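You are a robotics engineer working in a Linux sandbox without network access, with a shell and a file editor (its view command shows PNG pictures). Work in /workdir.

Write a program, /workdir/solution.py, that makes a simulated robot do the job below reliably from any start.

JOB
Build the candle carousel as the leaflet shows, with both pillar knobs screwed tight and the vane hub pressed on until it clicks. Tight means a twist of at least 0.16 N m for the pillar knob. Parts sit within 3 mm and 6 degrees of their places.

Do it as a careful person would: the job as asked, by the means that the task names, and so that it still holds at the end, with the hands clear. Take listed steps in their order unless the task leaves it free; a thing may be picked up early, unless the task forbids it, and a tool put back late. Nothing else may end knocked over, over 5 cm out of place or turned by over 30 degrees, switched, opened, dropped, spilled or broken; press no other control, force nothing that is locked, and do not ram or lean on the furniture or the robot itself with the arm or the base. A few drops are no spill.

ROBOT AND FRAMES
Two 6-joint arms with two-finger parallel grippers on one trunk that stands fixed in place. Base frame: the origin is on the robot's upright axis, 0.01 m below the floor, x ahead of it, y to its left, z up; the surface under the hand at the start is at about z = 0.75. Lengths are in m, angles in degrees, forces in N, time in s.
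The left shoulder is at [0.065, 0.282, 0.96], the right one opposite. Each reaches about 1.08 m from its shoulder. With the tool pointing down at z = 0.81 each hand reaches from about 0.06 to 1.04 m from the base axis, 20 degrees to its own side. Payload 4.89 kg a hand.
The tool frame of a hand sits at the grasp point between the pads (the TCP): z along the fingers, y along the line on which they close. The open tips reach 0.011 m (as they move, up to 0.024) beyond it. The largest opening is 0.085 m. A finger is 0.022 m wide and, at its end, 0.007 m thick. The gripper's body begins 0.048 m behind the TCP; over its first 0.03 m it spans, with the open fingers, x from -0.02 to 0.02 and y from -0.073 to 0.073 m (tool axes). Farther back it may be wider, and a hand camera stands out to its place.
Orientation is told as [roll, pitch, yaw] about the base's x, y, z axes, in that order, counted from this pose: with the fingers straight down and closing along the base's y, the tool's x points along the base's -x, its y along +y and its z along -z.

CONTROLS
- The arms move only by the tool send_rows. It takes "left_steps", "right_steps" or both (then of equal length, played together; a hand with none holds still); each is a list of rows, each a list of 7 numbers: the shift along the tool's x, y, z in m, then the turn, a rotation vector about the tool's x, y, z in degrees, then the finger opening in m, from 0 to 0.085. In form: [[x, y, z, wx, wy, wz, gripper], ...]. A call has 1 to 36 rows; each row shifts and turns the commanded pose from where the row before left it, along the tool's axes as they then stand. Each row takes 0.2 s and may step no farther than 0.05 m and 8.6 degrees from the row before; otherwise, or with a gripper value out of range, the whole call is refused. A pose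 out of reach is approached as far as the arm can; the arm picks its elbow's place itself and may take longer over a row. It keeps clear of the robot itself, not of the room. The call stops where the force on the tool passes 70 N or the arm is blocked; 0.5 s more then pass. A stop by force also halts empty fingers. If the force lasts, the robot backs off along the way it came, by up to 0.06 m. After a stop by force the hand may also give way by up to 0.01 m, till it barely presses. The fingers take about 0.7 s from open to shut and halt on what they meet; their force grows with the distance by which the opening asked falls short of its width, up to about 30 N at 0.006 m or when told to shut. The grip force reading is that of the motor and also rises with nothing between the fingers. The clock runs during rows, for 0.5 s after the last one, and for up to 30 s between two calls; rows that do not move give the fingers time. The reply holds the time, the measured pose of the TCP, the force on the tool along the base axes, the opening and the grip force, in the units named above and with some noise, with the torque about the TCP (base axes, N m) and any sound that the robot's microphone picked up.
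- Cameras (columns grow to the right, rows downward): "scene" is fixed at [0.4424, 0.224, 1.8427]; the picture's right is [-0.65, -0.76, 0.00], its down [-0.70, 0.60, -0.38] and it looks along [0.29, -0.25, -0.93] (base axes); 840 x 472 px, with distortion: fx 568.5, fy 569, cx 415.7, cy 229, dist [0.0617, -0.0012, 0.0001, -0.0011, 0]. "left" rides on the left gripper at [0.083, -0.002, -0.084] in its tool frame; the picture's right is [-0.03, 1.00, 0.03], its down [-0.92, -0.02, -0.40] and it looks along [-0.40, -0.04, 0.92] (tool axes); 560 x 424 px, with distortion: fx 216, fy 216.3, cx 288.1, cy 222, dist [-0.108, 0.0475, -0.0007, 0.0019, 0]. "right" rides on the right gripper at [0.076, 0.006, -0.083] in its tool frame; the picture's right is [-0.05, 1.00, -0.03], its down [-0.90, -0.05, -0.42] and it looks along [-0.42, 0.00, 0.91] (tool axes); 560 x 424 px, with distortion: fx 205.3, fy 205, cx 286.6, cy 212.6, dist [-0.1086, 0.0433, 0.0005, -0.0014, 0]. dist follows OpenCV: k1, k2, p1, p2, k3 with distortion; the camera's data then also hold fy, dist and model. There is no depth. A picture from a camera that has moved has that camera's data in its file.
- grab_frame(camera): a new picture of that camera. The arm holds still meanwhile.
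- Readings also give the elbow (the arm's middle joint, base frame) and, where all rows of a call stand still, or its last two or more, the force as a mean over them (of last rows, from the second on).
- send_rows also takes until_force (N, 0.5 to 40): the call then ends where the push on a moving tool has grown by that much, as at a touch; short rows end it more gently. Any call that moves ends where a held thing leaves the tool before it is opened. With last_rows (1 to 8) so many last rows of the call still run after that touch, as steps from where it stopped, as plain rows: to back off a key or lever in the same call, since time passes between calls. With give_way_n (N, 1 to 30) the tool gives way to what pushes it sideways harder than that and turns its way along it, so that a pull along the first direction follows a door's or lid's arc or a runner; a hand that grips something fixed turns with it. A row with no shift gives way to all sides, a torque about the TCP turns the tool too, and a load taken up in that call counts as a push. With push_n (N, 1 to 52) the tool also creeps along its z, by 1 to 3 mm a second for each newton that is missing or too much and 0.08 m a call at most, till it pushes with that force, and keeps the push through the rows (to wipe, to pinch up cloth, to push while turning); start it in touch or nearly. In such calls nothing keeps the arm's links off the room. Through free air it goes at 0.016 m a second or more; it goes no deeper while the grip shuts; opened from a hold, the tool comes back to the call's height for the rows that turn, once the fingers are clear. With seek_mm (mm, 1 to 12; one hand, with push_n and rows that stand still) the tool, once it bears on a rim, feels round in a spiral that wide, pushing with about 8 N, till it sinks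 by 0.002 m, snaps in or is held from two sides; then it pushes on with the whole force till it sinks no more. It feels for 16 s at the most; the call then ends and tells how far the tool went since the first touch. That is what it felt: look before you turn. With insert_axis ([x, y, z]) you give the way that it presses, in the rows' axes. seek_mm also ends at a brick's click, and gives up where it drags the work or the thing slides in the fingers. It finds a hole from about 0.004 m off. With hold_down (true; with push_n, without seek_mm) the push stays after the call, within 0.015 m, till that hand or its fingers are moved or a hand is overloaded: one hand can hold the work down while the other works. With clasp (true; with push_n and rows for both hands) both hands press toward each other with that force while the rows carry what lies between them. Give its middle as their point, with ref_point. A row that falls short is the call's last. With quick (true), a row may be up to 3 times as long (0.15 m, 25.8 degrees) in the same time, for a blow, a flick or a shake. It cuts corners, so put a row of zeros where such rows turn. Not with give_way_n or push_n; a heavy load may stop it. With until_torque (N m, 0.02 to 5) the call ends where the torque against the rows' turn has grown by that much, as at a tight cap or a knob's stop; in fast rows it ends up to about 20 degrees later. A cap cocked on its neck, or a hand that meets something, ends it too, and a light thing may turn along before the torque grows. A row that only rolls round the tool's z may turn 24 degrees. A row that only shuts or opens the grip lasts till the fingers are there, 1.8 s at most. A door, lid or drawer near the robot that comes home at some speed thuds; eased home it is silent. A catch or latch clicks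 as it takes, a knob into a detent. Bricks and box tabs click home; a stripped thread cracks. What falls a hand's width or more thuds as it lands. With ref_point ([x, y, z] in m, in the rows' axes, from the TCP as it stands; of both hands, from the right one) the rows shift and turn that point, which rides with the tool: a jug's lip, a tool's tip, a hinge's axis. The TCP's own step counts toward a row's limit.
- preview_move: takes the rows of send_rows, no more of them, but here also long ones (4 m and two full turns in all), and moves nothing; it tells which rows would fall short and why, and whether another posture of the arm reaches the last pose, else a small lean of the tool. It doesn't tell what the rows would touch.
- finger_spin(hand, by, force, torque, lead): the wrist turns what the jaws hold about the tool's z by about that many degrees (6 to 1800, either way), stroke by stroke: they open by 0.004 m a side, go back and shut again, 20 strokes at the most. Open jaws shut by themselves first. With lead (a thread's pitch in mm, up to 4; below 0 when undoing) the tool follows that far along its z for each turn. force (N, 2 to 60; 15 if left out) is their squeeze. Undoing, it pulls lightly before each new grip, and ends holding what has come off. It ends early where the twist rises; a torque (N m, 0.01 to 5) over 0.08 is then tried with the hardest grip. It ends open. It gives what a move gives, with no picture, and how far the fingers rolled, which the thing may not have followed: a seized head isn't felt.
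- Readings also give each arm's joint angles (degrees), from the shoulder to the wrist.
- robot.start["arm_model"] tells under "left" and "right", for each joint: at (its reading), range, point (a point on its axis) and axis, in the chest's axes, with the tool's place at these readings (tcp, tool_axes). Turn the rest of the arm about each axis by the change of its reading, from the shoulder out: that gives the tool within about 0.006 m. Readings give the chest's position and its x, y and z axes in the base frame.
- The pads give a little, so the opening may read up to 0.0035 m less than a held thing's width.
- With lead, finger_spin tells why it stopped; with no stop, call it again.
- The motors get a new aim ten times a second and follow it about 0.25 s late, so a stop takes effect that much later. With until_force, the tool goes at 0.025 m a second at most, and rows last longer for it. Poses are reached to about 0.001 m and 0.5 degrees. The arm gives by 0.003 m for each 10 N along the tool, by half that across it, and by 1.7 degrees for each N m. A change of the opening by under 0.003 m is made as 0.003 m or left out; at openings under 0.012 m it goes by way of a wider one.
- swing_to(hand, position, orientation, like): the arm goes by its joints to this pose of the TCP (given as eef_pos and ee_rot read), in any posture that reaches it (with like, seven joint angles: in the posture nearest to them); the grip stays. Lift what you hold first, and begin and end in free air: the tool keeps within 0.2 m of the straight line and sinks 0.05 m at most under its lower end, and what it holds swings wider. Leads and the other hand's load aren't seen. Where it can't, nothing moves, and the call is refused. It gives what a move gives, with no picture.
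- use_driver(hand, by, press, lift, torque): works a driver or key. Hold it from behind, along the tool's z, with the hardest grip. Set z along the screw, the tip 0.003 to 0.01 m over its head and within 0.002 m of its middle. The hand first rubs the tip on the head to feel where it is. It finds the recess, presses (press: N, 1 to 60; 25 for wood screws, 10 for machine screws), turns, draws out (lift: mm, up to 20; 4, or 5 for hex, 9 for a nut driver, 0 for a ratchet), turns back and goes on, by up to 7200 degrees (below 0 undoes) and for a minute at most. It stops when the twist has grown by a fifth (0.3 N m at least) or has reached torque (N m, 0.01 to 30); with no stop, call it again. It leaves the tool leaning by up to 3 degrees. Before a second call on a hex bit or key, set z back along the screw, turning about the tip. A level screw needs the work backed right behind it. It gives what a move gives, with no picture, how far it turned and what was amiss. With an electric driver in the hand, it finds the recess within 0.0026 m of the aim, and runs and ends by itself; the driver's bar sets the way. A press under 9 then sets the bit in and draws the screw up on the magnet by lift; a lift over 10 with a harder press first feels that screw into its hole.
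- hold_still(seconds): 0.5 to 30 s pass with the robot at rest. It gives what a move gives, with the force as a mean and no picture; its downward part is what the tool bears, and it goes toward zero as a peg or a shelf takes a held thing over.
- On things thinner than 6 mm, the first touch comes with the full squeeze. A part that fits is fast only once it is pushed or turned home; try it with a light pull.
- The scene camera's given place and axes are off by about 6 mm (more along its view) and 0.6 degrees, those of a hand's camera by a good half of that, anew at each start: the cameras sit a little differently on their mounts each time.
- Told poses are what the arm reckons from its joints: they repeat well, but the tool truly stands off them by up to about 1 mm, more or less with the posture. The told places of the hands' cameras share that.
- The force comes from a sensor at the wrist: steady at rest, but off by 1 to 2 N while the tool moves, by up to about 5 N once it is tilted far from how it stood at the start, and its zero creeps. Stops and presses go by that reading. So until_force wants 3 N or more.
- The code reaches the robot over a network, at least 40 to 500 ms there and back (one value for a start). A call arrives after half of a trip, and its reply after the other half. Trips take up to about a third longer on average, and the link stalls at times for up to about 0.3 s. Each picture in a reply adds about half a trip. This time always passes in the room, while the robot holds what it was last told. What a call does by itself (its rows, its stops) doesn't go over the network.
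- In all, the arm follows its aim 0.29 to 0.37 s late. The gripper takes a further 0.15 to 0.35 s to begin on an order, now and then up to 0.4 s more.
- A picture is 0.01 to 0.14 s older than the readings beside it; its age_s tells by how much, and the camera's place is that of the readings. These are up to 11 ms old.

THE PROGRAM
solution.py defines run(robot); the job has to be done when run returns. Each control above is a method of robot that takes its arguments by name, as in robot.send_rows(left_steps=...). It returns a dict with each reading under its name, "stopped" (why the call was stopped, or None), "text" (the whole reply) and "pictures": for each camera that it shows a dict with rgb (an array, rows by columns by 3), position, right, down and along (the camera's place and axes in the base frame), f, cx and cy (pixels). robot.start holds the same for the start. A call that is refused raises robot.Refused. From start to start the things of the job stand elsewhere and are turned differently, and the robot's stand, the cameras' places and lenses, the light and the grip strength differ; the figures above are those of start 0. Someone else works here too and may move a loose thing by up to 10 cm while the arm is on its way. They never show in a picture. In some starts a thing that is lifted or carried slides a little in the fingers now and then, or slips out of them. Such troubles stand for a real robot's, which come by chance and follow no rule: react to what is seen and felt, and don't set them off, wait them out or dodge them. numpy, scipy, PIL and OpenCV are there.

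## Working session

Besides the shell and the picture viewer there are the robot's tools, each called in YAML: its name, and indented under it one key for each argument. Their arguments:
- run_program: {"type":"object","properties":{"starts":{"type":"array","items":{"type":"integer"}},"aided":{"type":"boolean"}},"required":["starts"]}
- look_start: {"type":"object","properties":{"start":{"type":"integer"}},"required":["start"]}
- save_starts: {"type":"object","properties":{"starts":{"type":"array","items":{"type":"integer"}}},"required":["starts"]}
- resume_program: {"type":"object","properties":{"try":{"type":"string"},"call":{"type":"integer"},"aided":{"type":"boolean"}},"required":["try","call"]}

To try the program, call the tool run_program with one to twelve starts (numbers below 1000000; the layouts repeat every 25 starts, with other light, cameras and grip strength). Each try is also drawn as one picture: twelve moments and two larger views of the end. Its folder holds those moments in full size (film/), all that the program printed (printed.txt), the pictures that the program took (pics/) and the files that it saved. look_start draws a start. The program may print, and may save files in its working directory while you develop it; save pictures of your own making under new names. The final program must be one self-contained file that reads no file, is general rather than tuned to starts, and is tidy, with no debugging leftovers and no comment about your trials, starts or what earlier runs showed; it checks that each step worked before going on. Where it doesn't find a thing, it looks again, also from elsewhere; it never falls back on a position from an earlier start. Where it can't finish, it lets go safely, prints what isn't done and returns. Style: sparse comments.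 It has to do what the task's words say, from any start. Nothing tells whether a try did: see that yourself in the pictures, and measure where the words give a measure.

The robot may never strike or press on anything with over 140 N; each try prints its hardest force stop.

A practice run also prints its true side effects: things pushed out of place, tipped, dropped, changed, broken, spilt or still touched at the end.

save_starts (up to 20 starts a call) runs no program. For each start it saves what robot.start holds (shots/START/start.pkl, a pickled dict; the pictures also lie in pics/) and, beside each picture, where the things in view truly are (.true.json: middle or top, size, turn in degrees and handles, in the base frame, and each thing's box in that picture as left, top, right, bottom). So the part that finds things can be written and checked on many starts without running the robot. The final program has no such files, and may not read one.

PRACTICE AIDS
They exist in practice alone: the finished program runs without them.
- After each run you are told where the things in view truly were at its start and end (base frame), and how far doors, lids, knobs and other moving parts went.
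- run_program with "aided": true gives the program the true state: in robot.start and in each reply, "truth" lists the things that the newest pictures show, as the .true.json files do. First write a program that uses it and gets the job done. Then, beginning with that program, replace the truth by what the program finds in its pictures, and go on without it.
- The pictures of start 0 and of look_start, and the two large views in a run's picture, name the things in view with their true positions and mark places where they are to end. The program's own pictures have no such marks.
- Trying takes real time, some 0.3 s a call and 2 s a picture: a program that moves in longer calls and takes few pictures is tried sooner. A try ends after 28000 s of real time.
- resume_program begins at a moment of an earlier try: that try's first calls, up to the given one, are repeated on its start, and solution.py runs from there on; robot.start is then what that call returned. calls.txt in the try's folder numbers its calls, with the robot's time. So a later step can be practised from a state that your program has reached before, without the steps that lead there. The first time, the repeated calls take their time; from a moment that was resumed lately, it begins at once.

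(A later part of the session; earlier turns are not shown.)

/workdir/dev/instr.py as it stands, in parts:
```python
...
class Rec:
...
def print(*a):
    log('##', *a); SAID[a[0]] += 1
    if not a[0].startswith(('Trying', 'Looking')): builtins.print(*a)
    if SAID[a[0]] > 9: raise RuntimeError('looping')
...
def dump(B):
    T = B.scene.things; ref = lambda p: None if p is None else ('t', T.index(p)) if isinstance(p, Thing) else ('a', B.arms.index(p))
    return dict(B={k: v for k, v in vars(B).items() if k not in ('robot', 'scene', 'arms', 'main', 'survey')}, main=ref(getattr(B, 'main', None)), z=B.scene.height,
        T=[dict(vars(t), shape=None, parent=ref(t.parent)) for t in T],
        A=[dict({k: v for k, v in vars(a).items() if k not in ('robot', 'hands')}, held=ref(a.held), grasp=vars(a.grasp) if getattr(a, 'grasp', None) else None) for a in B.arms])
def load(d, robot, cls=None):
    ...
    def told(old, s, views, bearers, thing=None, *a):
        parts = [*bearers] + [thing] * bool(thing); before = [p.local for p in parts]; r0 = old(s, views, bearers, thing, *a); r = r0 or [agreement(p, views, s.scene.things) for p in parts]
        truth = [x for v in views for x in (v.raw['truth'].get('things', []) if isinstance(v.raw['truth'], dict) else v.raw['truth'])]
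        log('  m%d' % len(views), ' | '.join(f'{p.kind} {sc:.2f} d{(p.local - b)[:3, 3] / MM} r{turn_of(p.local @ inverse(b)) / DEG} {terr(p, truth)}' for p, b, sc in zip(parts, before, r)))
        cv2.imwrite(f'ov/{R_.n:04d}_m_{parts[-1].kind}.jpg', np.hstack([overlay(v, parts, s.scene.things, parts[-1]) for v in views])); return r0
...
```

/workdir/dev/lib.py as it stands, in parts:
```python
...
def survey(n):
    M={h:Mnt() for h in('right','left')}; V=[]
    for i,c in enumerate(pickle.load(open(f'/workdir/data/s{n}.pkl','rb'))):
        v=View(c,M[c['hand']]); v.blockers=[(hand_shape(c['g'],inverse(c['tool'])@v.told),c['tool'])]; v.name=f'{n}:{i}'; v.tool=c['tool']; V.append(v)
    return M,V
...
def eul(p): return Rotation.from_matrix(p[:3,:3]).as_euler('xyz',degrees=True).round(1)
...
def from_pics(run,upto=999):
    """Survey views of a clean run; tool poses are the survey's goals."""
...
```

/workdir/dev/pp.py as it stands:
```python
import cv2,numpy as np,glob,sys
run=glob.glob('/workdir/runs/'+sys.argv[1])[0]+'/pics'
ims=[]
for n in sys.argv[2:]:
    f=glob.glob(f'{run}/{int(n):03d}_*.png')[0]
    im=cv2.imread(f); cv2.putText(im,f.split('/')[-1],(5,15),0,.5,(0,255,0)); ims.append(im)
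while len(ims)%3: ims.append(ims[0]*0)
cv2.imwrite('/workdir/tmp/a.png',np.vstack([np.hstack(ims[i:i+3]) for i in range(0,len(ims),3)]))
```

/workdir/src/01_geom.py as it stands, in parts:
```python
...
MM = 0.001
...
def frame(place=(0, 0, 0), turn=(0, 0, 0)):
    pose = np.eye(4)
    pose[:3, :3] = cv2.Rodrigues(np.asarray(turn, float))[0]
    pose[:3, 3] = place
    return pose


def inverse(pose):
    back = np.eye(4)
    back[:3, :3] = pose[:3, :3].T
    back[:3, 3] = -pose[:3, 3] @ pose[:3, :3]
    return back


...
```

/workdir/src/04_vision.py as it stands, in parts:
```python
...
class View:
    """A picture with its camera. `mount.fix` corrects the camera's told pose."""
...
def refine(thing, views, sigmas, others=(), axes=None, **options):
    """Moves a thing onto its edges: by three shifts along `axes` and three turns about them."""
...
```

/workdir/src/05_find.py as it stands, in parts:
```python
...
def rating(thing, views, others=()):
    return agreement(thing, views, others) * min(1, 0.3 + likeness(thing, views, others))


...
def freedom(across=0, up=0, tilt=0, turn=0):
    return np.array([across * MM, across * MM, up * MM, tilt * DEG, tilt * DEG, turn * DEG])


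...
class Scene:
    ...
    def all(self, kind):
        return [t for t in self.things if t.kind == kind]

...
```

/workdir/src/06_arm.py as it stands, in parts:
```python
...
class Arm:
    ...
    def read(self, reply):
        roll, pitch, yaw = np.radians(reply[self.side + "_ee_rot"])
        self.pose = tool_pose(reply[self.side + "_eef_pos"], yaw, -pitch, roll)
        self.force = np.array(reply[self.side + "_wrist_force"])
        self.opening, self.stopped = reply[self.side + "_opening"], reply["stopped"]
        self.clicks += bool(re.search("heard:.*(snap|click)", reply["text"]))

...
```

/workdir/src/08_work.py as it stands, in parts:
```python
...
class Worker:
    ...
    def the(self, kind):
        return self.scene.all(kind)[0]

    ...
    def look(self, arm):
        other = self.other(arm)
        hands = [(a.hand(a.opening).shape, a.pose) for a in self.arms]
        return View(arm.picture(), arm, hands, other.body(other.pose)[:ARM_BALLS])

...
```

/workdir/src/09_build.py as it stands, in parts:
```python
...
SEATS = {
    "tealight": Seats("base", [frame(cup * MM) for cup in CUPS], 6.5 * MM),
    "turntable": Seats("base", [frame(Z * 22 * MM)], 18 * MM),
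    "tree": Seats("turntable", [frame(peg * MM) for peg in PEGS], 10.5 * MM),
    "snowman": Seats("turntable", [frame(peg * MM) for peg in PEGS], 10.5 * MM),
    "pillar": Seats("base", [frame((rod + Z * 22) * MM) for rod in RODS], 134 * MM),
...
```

View /workdir/tmp/a.png

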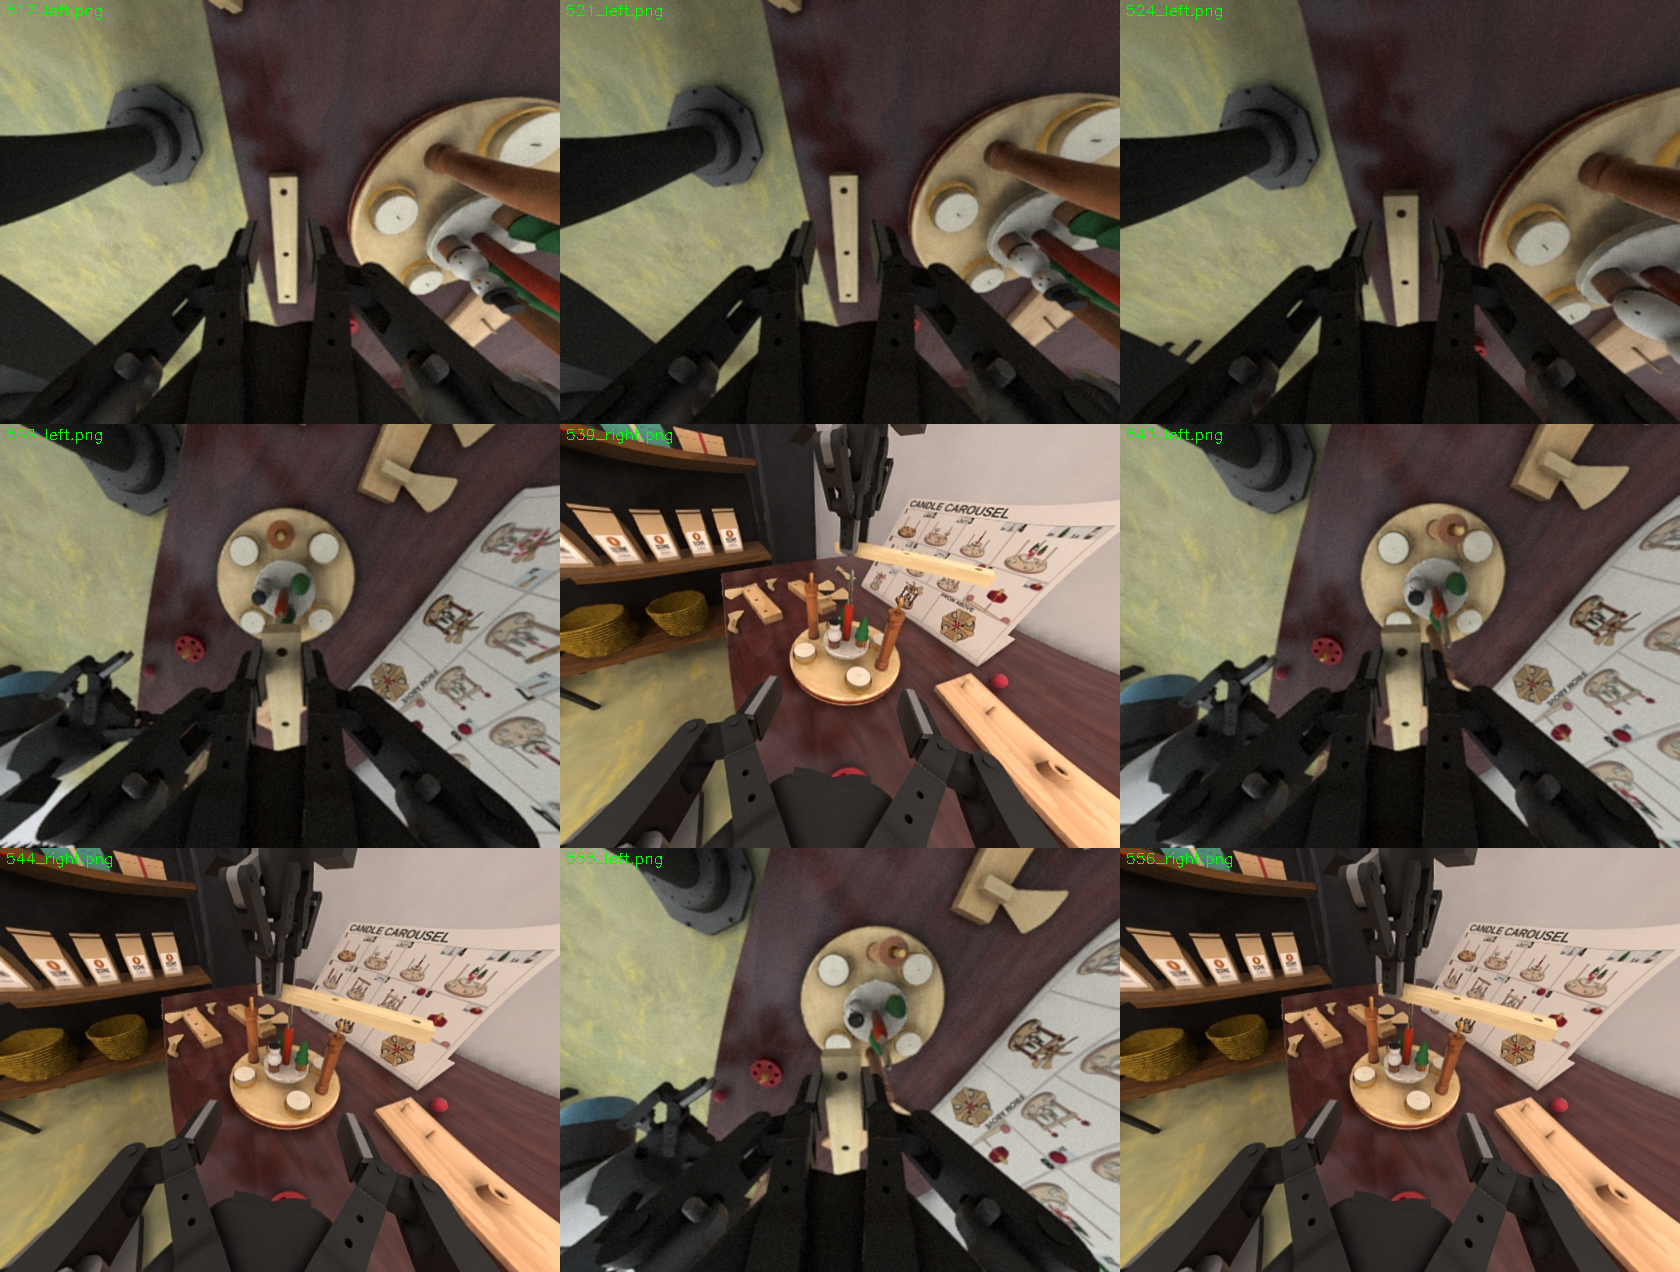

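```bash
cd /workdir && cat src/08_work.py | sed -n 60,305p
```

```text
        for mover in (other, arm, other, None):
            balls = other.body(other.aim)
            if legs := apart(arm, [goal, *then], balls) and space.route(arm, goal, lowest, balls, grip):
                return self.drive(arm, legs, grip)
            if not mover or gap(other.aim, other.rest)[0] < 0.01:
                break
            waiter = self.other(mover)
            self.drive(mover, self.space(mover.held).route(mover, mover.rest, lowest, waiter.body(waiter.aim)) or [])
        raise Trouble(f"no free way for the {arm.side} arm")

    def look(self, arm):
        other = self.other(arm)
        hands = [(a.hand(a.opening).shape, a.pose) for a in self.arms]
        return View(arm.picture(), arm, hands, other.body(other.pose)[:ARM_BALLS])

    def audit(self, view):
        """Marks the loose things that should show in this view and don't."""
        for thing in self.scene.things:
            distance, above = norm(view.eye - thing.middle), view.eye[2] - thing.middle[2]
            if not (thing.parent or thing.alarms or thing.kind == "leaflet") and distance < min(0.4, above / 0.4):
                others, before = [t for t in self.scene.things if t is not thing], thing.pose
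                points = apply(before, thing.shape.skin[thing.shape.lit(before)[:24]])
                if view.unblocked(points, others).mean() > 0.8 and rating(thing, [view], others) < 0.2:
                    thing.lost |= not self.confirm(thing, [view])
                    if gap(before, thing.pose)[0] < 5 * MM:
                        thing.pose = before

    def confirm(self, thing, views):
        """Fits a resting thing anew. Returns whether it is there."""
        before, things = thing.pose, self.scene.things
        turn = 5 * (len(symmetries(thing.kind)) < 3 or thing.kind == "hub" or lean(before) > 20 * DEG)
        if refine(thing, views, freedom(3, 0, 0, turn), things) > 0.6:
            return True
        if rating(thing, views, things) > 0.55 * SURE.get(thing.kind, 0.48):
            return True
        thing.pose = before
        return False

    def photograph(self, turn=0.0):
        views = []
        for arm in self.arms:
            goals = [tool_pose(np.array([x, y, 1.0]) * arm.mirror, (yaw - turn) * DEG * arm.mirror[1], tilt * DEG)
                     for x, y, yaw, tilt in SURVEY]
            for goal in goals + [arm.rest]:
                grip = None if arm.held else WIDE
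                if self.table is None:
                    self.drive(arm, [[goal]], grip)
                elif arm.joints(goal) is not None and self.space(arm.held).room(arm, goal, grip) > TRANSIT:
                    with contextlib.suppress(Trouble):
                        self.travel(arm, goal, grip=grip)
                if goal is not arm.rest:
                    views.append(self.look(arm))
        return views

    def survey(self):
        scene, views = self.scene, []
        for arm in self.arms:
            self.go(arm, [arm.rest])
        for turn in (0, 35, 70):
            views += self.photograph(turn)
            scene.survey(views)
            missing = [kind for kind in ["base", *LEAFLET] if len(scene.all(kind)) < KIT[kind]]
            if not missing:
                break
        else:
            raise Unfinished("not found: " + ", ".join(missing))
        self.table = np.vstack([apply(t.pose, t.shape.cloud) if t.kind in TOPS else t.middle
                                for t in scene.things if t.kind != "leaflet"])[:, :2]
        self.main = min(self.arms, key=lambda arm: norm(self.the("turntable").place - arm.root))
        rise = self.feel_table() - scene.height
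        if abs(rise) < 6 * MM:
            scene.height += rise
            for thing in scene.things:
                thing.pose = shifted(thing.pose, Z * rise)
        scene.calibrate(views, (3, 2, 2), 1e-6)
        for thing in scene.things:
            tilt = 4 * (lean(thing.pose) > DEG or thing.kind == "vane")
            refine(thing, best_views(thing, views, 5), freedom(2, tilt / 2, tilt, 2), scene.things, reaches=(3, 2, 2))

    def feel_table(self):
        arm, space = self.other(self.main), self.space()
        floor = Floor(self.table, space.points)
        distance = norm(floor.spots - arm.root[:2], axis=1)
        spot = floor.spots[(np.minimum(floor.room(np.zeros((1, 3))), 0.06) - abs(distance - 0.78) / 5).argmax()]
        place = np.array([*spot, self.scene.height + tip_reach(0.02) + 0.03])
        self.travel(arm, tool_pose(place, heading(place - arm.root)), grip=0.02)
        arm.shift(-Z * 0.02, until_force=5)
        arm.shift(-Z * 0.02, MM, until_force=3)
        height = arm.pose[2, 3] - tip_reach(arm.grip)
        arm.shift(Z * 0.03)
        return height

    def peer(self, point, views, count):
        """These views and more of a point, each from a new side."""
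        if not count:
            return views
        sights = [unit(point - view.eye) for view in views]
        options = []
        for arm in self.arms:
            for pose, sight in outlooks(arm, point, (45, 60, 75), (0.3, 0.36, 0.42)):
                if not arm.held and pose[2, 3] > self.scene.height + 0.2:
                    novelty = min([0.8] + [norm(unit(sight) - s) for s in sights])
                    options.append((6 * norm(sight) - 3 * novelty + arm.effort(pose), arm, pose))
        space = self.space()
        for _, arm, pose in sorted(options, key=lambda option: option[0]):
            if space.room(arm, pose, WIDE) > TRANSIT:
                with contextlib.suppress(Trouble):
                    self.travel(arm, pose, grip=WIDE)
                    break
        else:
            raise Trouble("there is no free place to look from")
        return self.peer(point, views + [self.look(arm)], count - 1)

    def find_lost(self, seats):
        """Looks for what is not where it was thought to be. A part may also have fallen into one of its seats."""
        scene = self.scene
        for thing in [t for t in scene.things if t.lost]:
            print(f"Looking for the {thing.kind}.")
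            point = np.array([*thing.middle[:2], scene.height])
            views, region = [], (point - 0.22, point + 0.22)
            for count in (3, 2, 0):
                views = self.peer(point, views, count)
                if not count:
                    views, region = views + self.photograph(), TABLE
                known = Scene(scene.height, [t for t in scene.things if not t.lost and not t.rides(thing)])
                found = known.search(thing.kind, 1, views, region, [thing.pose, *seats(thing.kind)], 0.72)
                if found and (found[0].rating > SURE.get(thing.kind, 0.48) * (0.7 + count / 10)):
                    thing.alarms += norm(found[0].middle - thing.middle) < 4 * MM
                    flipped = thing.kind == "base" and found[0].pose[:3, 0] @ thing.pose[:3, 0] < 0
                    thing.pose, thing.lost = found[0].pose @ frame(turn=Z * math.pi * flipped), False
                    break
            else:
                raise Unfinished(f"a {thing.kind} is nowhere to be seen")

    def pick(self, move):
        arm, thing, grasp = move.arm, move.thing, move.grasp
        if thing.kind in TOPS:
            self.travel(self.other(arm), self.other(arm).rest)
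        self.shunned.append(thing.pose @ move.take)
        self.travel(arm, backed(thing.pose @ move.take), [thing.pose @ move.take], grasp.wide)
        empty = arm.force[2]
        for far, near in ((0.06, 0.02), (0.02, 0)):
            view = self.look(arm)
            thing.lost = not self.confirm(thing, [view]) and not thing.alarms
            self.audit(view)
            if any(t.lost for t in self.scene.things):
                self.shunned.pop()
                arm.move(backed(arm.aim, 0.06 - far))
                raise Trouble("something has been moved")
            goal = thing.pose @ move.take
            arm.move(backed(goal, far))
            if not arm.move(backed(goal, near), until_force=6) and gap(arm.pose, goal)[0] > 2.5 * MM:
                arm.move(backed(goal))
                thing.lost = True
                raise Trouble(f"the fingers met something beside the {thing.kind}")
        if not arm.stopped:
            arm.trim(grasp.pad, apply(goal, grasp.pad))
        arm.set_grip(NARROWEST.get(thing.kind, 0))
        if not (arm.gripping and -6 * MM < arm.opening - grasp.width < grasp.excess):
            arm.set_grip(grasp.wide)
            arm.move(backed(goal))
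            thing.lost, thing.fumbles = True, thing.fumbles + 1
            raise Trouble(f"the {thing.kind} was not gripped properly")
        thing.attach(arm)
        cocked = arm.opening - grasp.width > 2 * MM
        arm.held, arm.grasp, arm.hold, arm.misses = thing, grasp, move.take if cocked else move.hold, 2 * cocked
        thing.alarms, thing.fumbles, thing.rejected = 0, 0, False
        arm.settle()
        self.lift(arm, empty)
        self.shunned.pop()

    def lift(self, arm, empty):
        """Draws the thing in hand out of its place, but nothing else with it."""
        thing, start = arm.held, arm.aim
        if thing.kind in TOPS:
            return arm.shift(Z * thing.sunk, 0.008)
        for _ in range(3):
            free = arm.move(shifted(start, Z * thing.sunk), 0.008, until_force=4)
            if empty - arm.force[2] > 3:
                break
            if free:
                return True
        arm.move(start, 2 * MM)
        self.release(arm)
        thing.lost = True
        raise Trouble(f"the {thing.kind} is stuck")

    def release(self, arm):
        arm.let_go()
        arm.set_grip(arm.opening + min(8 * MM, arm.grasp.wide - arm.grasp.width))
        for back in (0.06, 0.04, 0.02):
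            if arm.joints(backed(arm.aim, back)) is not None:
                arm.move(backed(arm.aim, back), 0.012)
                break

    def set_down(self, arm, goal):
        thing = arm.held
        pose = goal @ inverse(thing.local)
        if thing.kind in TOPS:
            end = shifted(pose, Z * thing.sunk)
            turns = arm.glide(arm.aim, end, 0.008, 3 * DEG)
            places = np.linspace(arm.aim[:3, 3], end[:3, 3], len(turns) + 1)[1:]
            if not arm.follow([shifted(turn, place - turn[:3, 3]) for turn, place in zip(turns, places)]):
                raise Trouble(f"the {thing.kind} met something")
        else:
            self.travel(arm, shifted(pose, Z * HOVER), [pose])
        arm.move(shifted(pose, -Z * 1.5 * MM), 2 * MM, until_force=3.5 + 3 * (thing.kind == "base"))
        self.release(arm)
        thing.pose, thing.sunk = goal, min(thing.sunk, HOVER)
        thing.lost = not self.confirm(thing, [self.look(arm)]) or thing.kind == "crossbar" and lean(goal) > DEG

    def spots(self, thing, space):
        """(rank, pose) in which the thing could wait on the table, in easy reach of both arms."""
        floor = Floor(self.table, np.vstack([space.points, self.reserved]))
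        rests = LYING.get(thing.kind, [np.eye(4)])
        if thing.kind == "crossbar" and lean(thing.pose) > 30 * DEG:
            rests = [resting("crossbar", math.copysign(40, thing.pose[2, 1]))]
        reach = np.array([norm(floor.spots - arm.root[:2], axis=1) for arm in self.arms])
        wanted = [self.main, self.holder() or min(self.arms, key=lambda arm: norm(thing.place - arm.root))]
        costs = sum(ramp(reach[self.arms.index(arm)], 0.74, 1.14) * 8 for arm in wanted)
        costs += norm(floor.spots - thing.place[:2], axis=1)
        for rank, rest in enumerate(rests):
            long, used = thing.kind == "crossbar" or lean(rest) > DEG, np.zeros(len(costs))
            for spin in spins(360, 30) if long else [np.eye(4)] * 4:
                pose = spin @ shifted(rest, apply(rest, thing.shape.middle) * (-1, -1, 0))
                room = floor.room(apply(pose, thing.shape.cloud))
                best = (costs + used + 2 * ramp(room, 0.06, 0.01) + 9 * (room < 0.012)).argmin()
                if room[best] >= 0.012:
                    yield rank, shifted(pose, (*floor.spots[best], self.scene.height))
                used += (0.15 if long else 2) * (norm(floor.spots - floor.spots[best], axis=1) < 0.05)

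    def blockers(self, thing):
        """The fewest loose things that must give way before this one can be gripped, and that grip."""
        loose = [t for t in self.scene.things if t.kind in (*LEAFLET, "rack") and not t.parent and t is not thing]
        move = self.space(thing, *loose).grip(self.arms, thing)
        if not move:
            raise Unfinished(f"there is no way to grip the {thing.kind}")
        for other in sorted(loose, key=lambda t: -t.shape.radius):
            rest = [t for t in loose if t is not other]
            space = self.space(thing, *rest)
            if space.cost(move.arm, thing.pose @ move.take, move.grasp, thing.sunk, math.inf) < math.inf:
                loose = rest
            elif instead := space.grip(self.arms, thing):
                loose, move = rest, instead
        return loose, move
```

```bash
cd /workdir && python3 - <<'E'
import json,glob,numpy as np
np.set_printoptions(precision=3,suppress=True)
for n in (501,504,507,517,521,524,538,644,647,650,756,761,764,878,881,884,1001,1004,1007,1113,1116,1119):
    f=glob.glob(f'runs/063_start405/pics/{n}_*.json')[0]; d=json.load(open(f)); print(f.split('/')[-1],np.array(d['position']),np.array(d['along']))
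E
python3 dev/pp.py 063_start405 504 507 517 644 647 650 756 761 764
```

```text
501_left.json [ 0.613 -0.057  1.024] [ 0.563  0.042 -0.825]
504_left.json [0.638 0.143 0.918] [ 0.019 -0.491 -0.871]
507_left.json [0.638 0.143 0.878] [ 0.019 -0.491 -0.871]
517_left.json [0.631 0.104 0.917] [-0.042 -0.492 -0.87 ]
521_left.json [0.632 0.103 0.918] [-0.046 -0.492 -0.87 ]
524_left.json [0.633 0.103 0.878] [-0.046 -0.492 -0.869]
538_left.json [0.755 0.071 1.057] [ 0.238 -0.432 -0.87 ]
644_left.json [0.624 0.137 0.924] [ 0.45  -0.043 -0.892]
647_left.json [0.588 0.135 0.9  ] [ 0.661 -0.028 -0.75 ]
650_left.json [0.594 0.136 0.86 ] [ 0.666 -0.035 -0.745]
756_left.json [ 0.604 -0.05   0.899] [ 0.56  -0.367 -0.743]
761_right.json [ 0.652 -0.082  0.93 ] [ 0.162 -0.166 -0.973]
764_right.json [ 0.644 -0.078  0.891] [ 0.162 -0.165 -0.973]
878_right.json [ 0.716 -0.278  0.932] [ 0.222 -0.069 -0.973]
881_right.json [ 0.686 -0.279  0.915] [ 0.418 -0.054 -0.907]
884_right.json [ 0.687 -0.28   0.875] [ 0.418 -0.054 -0.907]
1001_right.json [ 0.703 -0.279  0.929] [ 0.336 -0.057 -0.94 ]
1004_right.json [ 0.716 -0.279  0.931] [ 0.219 -0.056 -0.974]
1007_right.json [ 0.707 -0.28   0.892] [ 0.22  -0.054 -0.974]
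1113_right.json [ 0.721 -0.278  0.932] [ 0.196 -0.061 -0.979]
1116_right.json [ 0.655 -0.277  0.896] [ 0.595 -0.062 -0.801]
1119_right.json [ 0.661 -0.277  0.858] [ 0.594 -0.062 -0.802]
```

View /workdir/tmp/a.png

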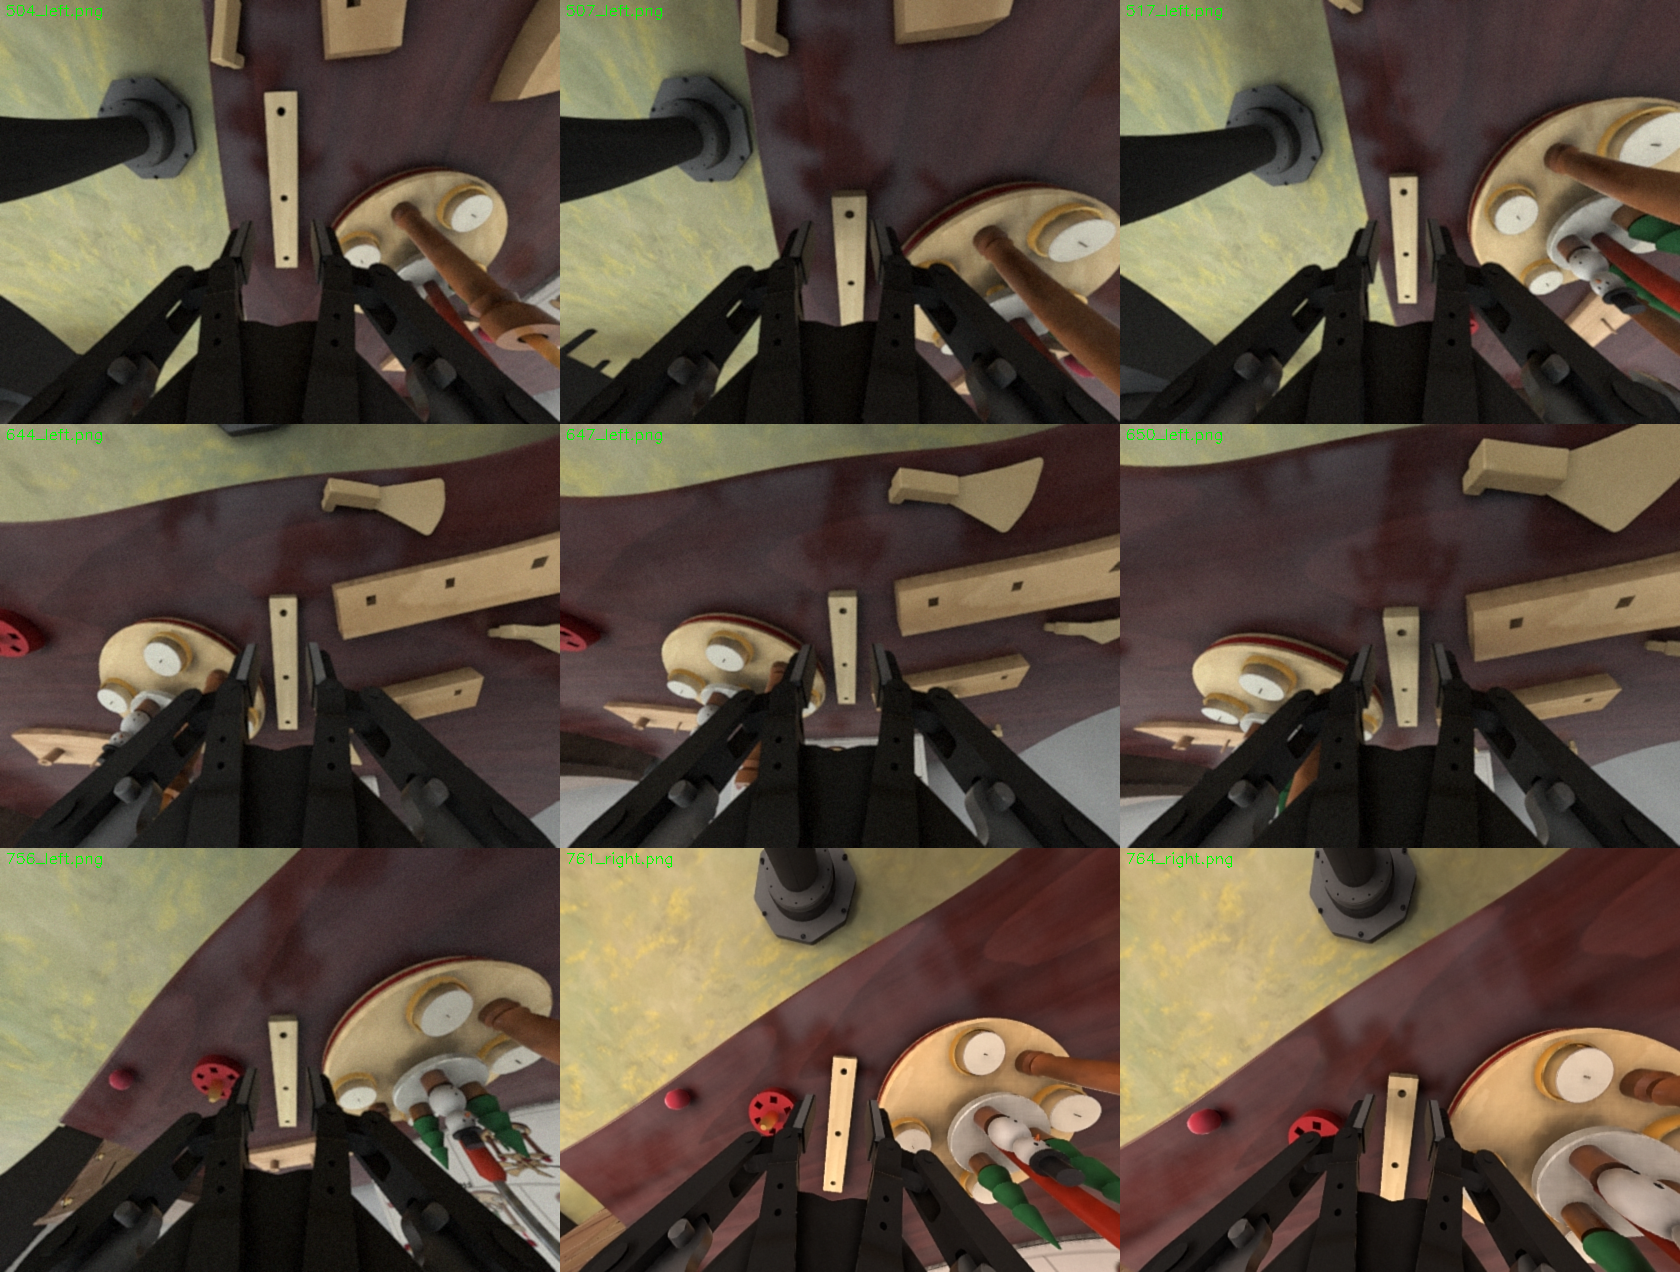

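```bash
cd /workdir && grep -n "^def \|^class \|    def \|^[A-Z_]* = " src/04_vision.py src/05_find.py; sed -n '/^def agreement/,/^def best_views/p' src/04_vision.py; grep -n "SURE" src/*.py
```

```text
src/04_vision.py:5:class Thing:
src/04_vision.py:8:    def __init__(self, kind, pose):
src/04_vision.py:17:    def pose(self):
src/04_vision.py:21:    def pose(self, pose):
src/04_vision.py:24:    def attach(self, parent):
src/04_vision.py:29:    def rides(self, other):
src/04_vision.py:33:    def place(self):
src/04_vision.py:37:    def middle(self):
src/04_vision.py:41:class View:
src/04_vision.py:46:    def __init__(self, picture, mount, blockers=(), balls=np.zeros((0, 4))):
src/04_vision.py:57:    def pose(self):
src/04_vision.py:61:    def eye(self):
src/04_vision.py:64:    def project(self, points):
src/04_vision.py:74:    def rays(self, pixels):
src/04_vision.py:79:    def contains(self, pixels, border=6):
src/04_vision.py:82:    def unblocked(self, points, others=()):
src/04_vision.py:87:    def open_field(self):
src/04_vision.py:92:    def colours(self, pixels=None):
src/04_vision.py:108:def in_sight(eye, points, solids, balls):
src/04_vision.py:121:def ramp(values, zero, one):
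src/04_vision.py:125:def sample(image, pixels):
src/04_vision.py:129:class Outline:
src/04_vision.py:132:    def __init__(self, thing, view, others):
src/04_vision.py:140:    def pixels(self):
src/04_vision.py:143:    def search(self, reach):
src/04_vision.py:160:    def misses(self):
src/04_vision.py:164:def solve(pairs, update, sigmas, others=(), reaches=(6, 4, 3, 2, 2), focus=None):
src/04_vision.py:176:        def misses(at):
src/04_vision.py:199:def refine(thing, views, sigmas, others=(), axes=None, **options):
src/04_vision.py:205:    def update(x):
src/04_vision.py:214:def agreement(thing, views, others=()):
src/05_find.py:5:def balance(mount, views, height):
src/05_find.py:15:class Chart:
src/05_find.py:20:    def __init__(self, views, low, high, known=()):
src/05_find.py:37:    def layer(self, z, colour):
src/05_find.py:54:    def score(self, shape, pose):
src/05_find.py:60:    def proposals(self, shape, rest, period, count):
src/05_find.py:98:def best_views(thing, views, count):
src/05_find.py:110:def sweep(thing, views, changes, others=()):
src/05_find.py:118:def spins(period, step):
src/05_find.py:122:def slides(reach):
src/05_find.py:126:def likeness(thing, views, others=()):
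src/05_find.py:139:def rating(thing, views, others=()):
src/05_find.py:143:def resting(kind, roll=0, pitch=0):
src/05_find.py:148:def freedom(across=0, up=0, tilt=0, turn=0):
src/05_find.py:152:KIT = {"base": 1, "leaflet": 1, "turntable": 1, "pillar": 2, "rack": 2, "stand": 1, "crossbar": 1,
src/05_find.py:154:PERIOD = {"leaflet": 360, "stand": 180, "rack": 180, "crossbar": 180, "vane": 360}
src/05_find.py:155:SWEEPS = {"base": spins(180, 2.5), "turntable": spins(120, 5), "hub": spins(60, 7.5),
src/05_find.py:157:TOPS = {"base": 22 * MM, "stand": 12 * MM, "rack": 20 * MM}
src/05_find.py:159:LYING = {"vane": [resting("vane", *way) for way in ((-35.5, 8.5), (-76, -5.5), (-108, -8.5), (167, 0), (130, 0))],
src/05_find.py:162:FALLEN = {"vane": [(roll, 0) for roll in range(0, 360, 30)], "tree": [(0, 84), (0, 99)],
src/05_find.py:166:DROOP = frame(Z * 0.4 * MM, Y * 3 * DEG)
src/05_find.py:167:TALL = "turntable", "pillar"
src/05_find.py:168:SURE = {"vane": 0.62, "leaflet": 0.6}
src/05_find.py:170:TABLE = (0.42, -0.9), (1.25, 0.85)
src/05_find.py:173:class Scene:
src/05_find.py:176:    def __init__(self, height=0.745, things=()):
src/05_find.py:179:    def all(self, kind):
src/05_find.py:182:    def ground(self, place):
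src/05_find.py:187:    def slots(self):
src/05_find.py:190:    def buried(self, pose):
src/05_find.py:196:    def clashes(self, thing, others):
src/05_find.py:201:    def guesses(self, kind, chart, count, fallen):
src/05_find.py:222:    def judge(self, thing, views, fallen, tumbled):
src/05_find.py:250:    def search(self, kind, count, views, region=TABLE, hints=(), enough=None):
src/05_find.py:278:    def calibrate(self, views, reaches, doubt=0.01):
src/05_find.py:285:        def update(x):
src/05_find.py:296:    def survey(self, views):
src/05_find.py:310:    def complete(self, views):
def agreement(thing, views, others=()):
    """The share of a thing's visible outline that lies on edges."""
    scores = []
    for view in views:
        outline = Outline(thing, view, others)
        if len(outline.points) > 3:
            slack = 0.7 + 0.3 * MM * view.focal[0] / norm(view.eye - thing.middle)
            outline.search(2)
            scores += list(outline.strength * np.exp(-(outline.misses() / slack) ** 2))
    return sum(scores) / (len(scores) + 5)
src/05_find.py:168:SURE = {"vane": 0.62, "leaflet": 0.6}
src/05_find.py:255:            if extra > 7 and sum(t.rating > SURE.get(kind, 0.48) for t in found) == count:
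src/05_find.py:267:                elif thing.rating > 0.7 * SURE.get(kind, 0.48):
src/05_find.py:273:                    sure = [t for t in found if t.rating > (enough or SURE.get(kind, 0.48))]
src/08_work.py:93:        if rating(thing, views, things) > 0.55 * SURE.get(thing.kind, 0.48):
src/08_work.py:186:                if found and (found[0].rating > SURE.get(thing.kind, 0.48) * (0.7 + count / 10)):
```

```bash
cd /workdir && cat > tmp/t3.py <<'E'
exec(open('/workdir/dev/lib.py').read())
np.set_printoptions(precision=1)
run='063_start405'
if not os.path.exists('/workdir/tmp/b405.pkl'):
    B,V=from_pics(run,60); B.scene.survey(V[:16]); pickle.dump(dump(B),open('/workdir/tmp/b405.pkl','wb'))
B=load(pickle.load(open('/workdir/tmp/b405.pkl','rb')),None); S=B.scene
base=B.the('base')
for kind in ('tealight','turntable','pillar'):
    for t,p in zip(S.all(kind),SEATS[kind].poses): t.parent,t.local=base,p
c=B.the('crossbar'); print(c.place/MM, eul(c.pose))
def view(n,side,opening):
    arm=B.arms[side=='left']; arm.opening=opening
    f=f'/workdir/runs/{run}/pics/{n}_{side}'; pic=json.load(open(f+'.json')); pic['rgb']=cv2.imread(f+'.png')[:,:,::-1].copy(); arm.pose=View(pic,arm).told@inverse(arm.bracket)
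    arm.picture=lambda:pic; v=B.look(arm); v.raw=dict(pic,n=n); return v
p0=c.pose; ims=[]
for n in (504,507):
    v=view(n,'left',0.04)
    for d in range(-120,121,20):
        c.pose=p0@frame((d*MM,0,0)); t=time.time(); s=refine(c,[v],freedom(3,0,0,5),S.things); t=time.time()-t
        print(n,d,round(s,2),round(rating(c,[v],S.things),2),(inverse(p0)@c.pose)[:3,3]/MM,round(t,2))
E
python3 tmp/t3.py
```

```text
[643.7  63.  745.3] [ 0.   0.  96.8]
504 -120 0.32 0.23 [-119.1   -0.1    0. ] 0.01
504 -100 0.39 0.31 [-97.4  -0.2   0. ] 0.01
504 -80 0.45 0.39 [-80.7  -0.3   0. ] 0.01
504 -60 0.42 0.38 [-56.1  -0.4   0. ] 0.01
504 -40 0.48 0.48 [-36.1  -0.5   0. ] 0.01
504 -20 0.57 0.57 [-15.6  -0.6   0. ] 0.01
504 0 0.87 0.87 [-0.3 -0.6  0. ] 0.01
504 20 0.59 0.59 [16.9 -0.7  0. ] 0.01
504 40 0.49 0.49 [39.5 -0.7  0. ] 0.01
504 60 0.46 0.44 [59.2 -0.8  0. ] 0.01
504 80 0.49 0.46 [80.2 -0.8  0. ] 0.01
504 100 0.39 0.36 [100.5  -0.9   0. ] 0.01
504 120 0.35 0.27 [118.7  -0.8   0. ] 0.01
507 -120 0.54 0.54 [-115.9   -5.5    0. ] 0.01
507 -100 0.59 0.59 [-98.5  -5.7   0. ] 0.01
507 -80 0.15 0.15 [-80.7  -5.6   0. ] 0.01
507 -60 0.16 0.16 [-63.5  -4.1   0. ] 0.01
507 -40 0.51 0.51 [-40.3  -5.9   0. ] 0.01
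507 -20 0.46 0.43 [-19.2  -5.9   0. ] 0.01
507 0 0.46 0.41 [-1.1 -5.9  0. ] 0.01
507 20 0.09 0.06 [21.8 -0.3  0. ] 0.01
507 40 0.04 0.02 [39.7  0.1  0. ] 0.01
507 60 0.06 0.03 [58.1  0.5  0. ] 0.01
507 80 0.06 0.02 [81.9 -1.1  0. ] 0.01
507 100 0.09 0.03 [96.1 -0.7  0. ] 0.01
507 120 0.03 0.01 [120.3  -0.6   0. ] 0.01
```

```bash
cd /workdir && sed -n 95,277p src/05_find.py; sed -n 197,213p src/04_vision.py; cat dev/ed.py
```

```text
        return found


def best_views(thing, views, count):
    """The nearest views that show a thing, from differing sides."""
    points = apply(thing.pose, thing.shape.skin[:16])
    worth = np.array([v.unblocked(points).mean() ** 2 / norm(v.eye - thing.middle) ** 2 for v in views])
    sides = unit(np.array([v.eye - thing.middle for v in views]))
    chosen = []
    while len(chosen) < count and worth.max() > 0:
        chosen.append(worth.argmax())
        worth *= np.minimum(1, norm(sides - sides[chosen[-1]], axis=1) / 0.6)
    return [views[k] for k in chosen]


def sweep(thing, views, changes, others=()):
    """Gives a thing that change of pose, in its own axes, with which its edges agree best."""
    poses, scores = [thing.pose @ change for change in changes], []
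    for thing.pose in poses:
        scores.append(agreement(thing, views, others))
    thing.pose = poses[np.argmax(scores)]


def spins(period, step):
    return [frame(turn=Z * angle * DEG) for angle in np.arange(-period / 2, period / 2, step)]


def slides(reach):
    return [frame(Y * y * MM) for y in range(-reach, reach + 1, 3)]


def likeness(thing, views, others=()):
    """The share of a thing's visible skin that has its colour."""
    shape, pose, scores = thing.shape, thing.pose, []
    chosen = shape.lit(pose)[:120]
    points, normals = apply(pose, shape.skin[chosen]), shape.normals[chosen] @ pose[:3, :3].T
    for view in views:
        seen = (normals * unit(view.eye - points)).sum(1) > 0.3
        seen &= view.unblocked(points, [t for t in others if t is not thing])
        if seen.any():
            scores += list(view.colours(view.project(points))[0, seen, shape.colours[chosen][seen]])
    return sum(scores) / (len(scores) + 1)


def rating(thing, views, others=()):
    return agreement(thing, views, others) * min(1, 0.3 + likeness(thing, views, others))


def resting(kind, roll=0, pitch=0):
    pose = frame(turn=Y * pitch * DEG) @ frame(turn=X * roll * DEG)
    return shifted(pose, -Z * apply(pose, SHAPES[kind].points)[:, 2].min())


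def freedom(across=0, up=0, tilt=0, turn=0):
    return np.array([across * MM, across * MM, up * MM, tilt * DEG, tilt * DEG, turn * DEG])


KIT = {"base": 1, "leaflet": 1, "turntable": 1, "pillar": 2, "rack": 2, "stand": 1, "crossbar": 1,
       "tealight": 4, "hub": 1, "knob": 2, "tree": 2, "snowman": 1, "vane": 6}
PERIOD = {"leaflet": 360, "stand": 180, "rack": 180, "crossbar": 180, "vane": 360}
SWEEPS = {"base": spins(180, 2.5), "turntable": spins(120, 5), "hub": spins(60, 7.5),
          "leaflet": slides(120), "rack": slides(24), "stand": slides(24)}
TOPS = {"base": 22 * MM, "stand": 12 * MM, "rack": 20 * MM}
# The ways to lay a thing down. Each takes more turning over than the one before.
LYING = {"vane": [resting("vane", *way) for way in ((-35.5, 8.5), (-76, -5.5), (-108, -8.5), (167, 0), (130, 0))],
         "turntable": [resting("turntable", 0, 30)],
         **{kind: [np.eye(4), resting(kind, 0, 90)] for kind in ("tree", "snowman", "pillar", "knob")}}
FALLEN = {"vane": [(roll, 0) for roll in range(0, 360, 30)], "tree": [(0, 84), (0, 99)],
          "snowman": [(0, 86), (0, 97)], "pillar": [(0, 90)], "turntable": [(0, 30), (0, 108)],
          "hub": [(0, 40), (0, 90), (0, 137)], "knob": [(0, 90), (0, 180)], "tealight": [(0, 40), (0, 90)],
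          "crossbar": [(90, 0)]}
DROOP = frame(Z * 0.4 * MM, Y * 3 * DEG)
TALL = "turntable", "pillar"
SURE = {"vane": 0.62, "leaflet": 0.6}
COARSE, FINE = (8, 6, 4, 3, 2, 2), (3, 2, 2)
TABLE = (0.42, -0.9), (1.25, 0.85)


class Scene:
    """The table's height and the things on it."""

    def __init__(self, height=0.745, things=()):
        self.height, self.things = height, list(things)

    def all(self, kind):
        return [t for t in self.things if t.kind == kind]

    def ground(self, place):
        tops = [TOPS[t.kind] for t in self.things if t.kind in TOPS and t.shape.contains(
            apply(inverse(t.pose), [[*place[:2], self.height + TOPS[t.kind] - 2 * MM]]))[0]]
        return self.height + max(tops, default=0)

    def slots(self):
        return [rack.pose @ frame(slot * MM) for rack in self.all("rack") for slot in SLOTS]

    def buried(self, pose):
        """Whether the peg of a vane in this pose would stick in something solid."""
        tip = apply(pose, -Z * 11 * MM)
        return (tip[2] + 5 * MM < self.ground(tip) < pose[2, 3] + 4 * MM
                and all(gap(pose, slot)[0] > 6 * MM for slot in self.slots()))

    def clashes(self, thing, others):
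        points = apply(thing.pose, thing.shape.skin[:100] - 0.5 * MM * thing.shape.normals[:100])
        return any(t.shape.contains(apply(inverse(t.pose), points), 4 * MM * (t.kind == thing.kind)).mean() > 0.25
                   for t in others if norm(t.middle - thing.middle) < t.shape.radius + thing.shape.radius)

    def guesses(self, kind, chart, count, fallen):
        rests = [resting(kind, *angles) for angles in FALLEN.get(kind, [])] if fallen else [np.eye(4)]
        on_top = kind not in TOPS and kind != "leaflet" and (fallen or kind != "vane")
        found = []
        if kind == "vane" and not fallen:
            rests = LYING[kind][:1]
            for slot, spin in itertools.product(self.slots(), spins(360, 90)):
                pose = slot @ spin @ DROOP
                found.append((chart.score(SHAPES[kind], pose) - 0.1, Thing(kind, pose)))
        for rest, rise in itertools.product(rests, (0, 12 * MM, 21 * MM) if on_top else [0]):
            period = 360 if fallen else PERIOD.get(kind, 0)
            rest = shifted(rest, Z * (self.height + rise))
            for score, pose in chart.proposals(SHAPES[kind], rest, period * DEG, count):
                thing = Thing(kind, pose)
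                borne = abs(self.ground(thing.middle) - self.height - rise) < 4 * MM
                if kind == "leaflet" and pose[0, 0] < 0.3:
                    continue
                if borne or not on_top or kind in ("vane", *TALL):
                    found.append((score, thing))
        return [thing for _, thing in sorted(found, key=lambda f: -f[0])]

    def judge(self, thing, views, fallen, tumbled):
        """Fits a guess to the pictures and rates it."""
        views = best_views(thing, views, 4)
        tilt = 20 if fallen else 8 * (thing.kind == "vane")
        turn = 8 * (fallen or thing.kind in PERIOD)
        up = 6 if tilt or thing.kind in TALL else 0.3
        if thing.kind in SWEEPS:
            refine(thing, views, freedom(5, up, tilt, turn), self.things, reaches=(8, 5, 3))
            sweep(thing, views[:3], SWEEPS[thing.kind], self.things)
            turn = 8
        refine(thing, views, freedom(5, up, tilt, turn), self.things, reaches=COARSE)
        if thing.kind in TALL and not fallen:
            rise = TOPS["stand"] * (thing.place[2] > self.height + TOPS["stand"] / 2)
            thing.pose = shifted(thing.pose, Z * (self.height + rise - thing.place[2]))
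            refine(thing, views, freedom(3, 0, 0, turn), self.things, reaches=(3, 2))
        if thing.kind == "rack":
            sweep(thing, views, spins(360, 180))
        if thing.kind == "vane":
            # Upside down it looks much as it does with its peg over the table's edge.
            flips = [flip for flip in (np.eye(4), frame(Z * 11.8 * MM, X * math.pi))
                     if not (self.buried(thing.pose @ flip) if tumbled else lean(thing.pose @ flip) > 120 * DEG)]
            sweep(thing, views, flips, self.things)
        thing.rating = rating(thing, views, self.things)
        depth = self.height - apply(thing.pose, thing.shape.points)[:, 2].min()
        if fallen and depth > 0 and thing.kind != "vane":
            thing.pose = shifted(thing.pose, Z * min(depth, 2 * MM))
        return thing.rating

    def search(self, kind, count, views, region=TABLE, hints=(), enough=None):
        """Up to `count` things of a kind that are not yet in the scene. It ends once they are rated well enough."""
        rated, found, sure = {}, [], []
        tumbled = hints and not self.buried(hints[0])
        for extra, fallen in itertools.product((7, 60), (False, True)):
            if extra > 7 and sum(t.rating > SURE.get(kind, 0.48) for t in found) == count:
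                break
            chart, judged, barren = Chart(views, *region, self.things + sure), 0, []
            poses = [*hints] + [guess.pose for guess in found + self.guesses(kind, chart, count + extra, fallen)]
            poses[24:24] = [shifted(pose, way) for pose in poses[:count + 2] for way in ring(7 * MM, 0, sides=4)]
            for thing in (Thing(kind, pose) for pose in poses):
                middle = thing.middle
                if judged > 50 + extra or self.clashes(thing, sure) or sum(norm(middle - m) < 0.02 for m in barren) > 3:
                    continue
                judged += 1
                if self.judge(thing, views, fallen, tumbled) < 0.15:
                    barren.append(middle)
                elif thing.rating > 0.7 * SURE.get(kind, 0.48):
                    rated[thing] = 0.05 * fallen - thing.rating
                    found = []
                    for t in sorted(rated, key=rated.get):
                        if len(found) < count and not self.clashes(t, found + self.things):
                            found.append(t)
                    sure = [t for t in found if t.rating > (enough or SURE.get(kind, 0.48))]
                    if len(sure) == count:
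                        return sure
        return found



def refine(thing, views, sigmas, others=(), axes=None, **options):
    """Moves a thing onto its edges: by three shifts along `axes` and three turns about them."""
    axes = frame(thing.middle) if axes is None else axes
    local = inverse(axes) @ thing.pose
    free = np.flatnonzero(sigmas)

    def update(x):
        change = np.zeros(6)
        change[free] = x
        thing.pose = axes @ frame(change[:3], change[3:]) @ local

    solve([(thing, v) for v in views], update, np.array(sigmas)[free], others, **options)
    return agreement(thing, views, others)


def sub(p,*pairs):
    import glob; p=glob.glob('/workdir/'+p+'*')[0]; s=open(p).read()
    for x in pairs:
        if len(x)==3:
            assert s.count(x[0])==1,(p,x[0],s.count(x[0])); a=s.index(x[0]); b=s.index(x[1],a+1) if x[1] else len(s); s=s[:a]+x[2]+s[b:]
        else:
            assert s.count(x[0])==1,(p,x[0],s.count(x[0])); s=s.replace(*x)
    open(p,'w').write(s)
```

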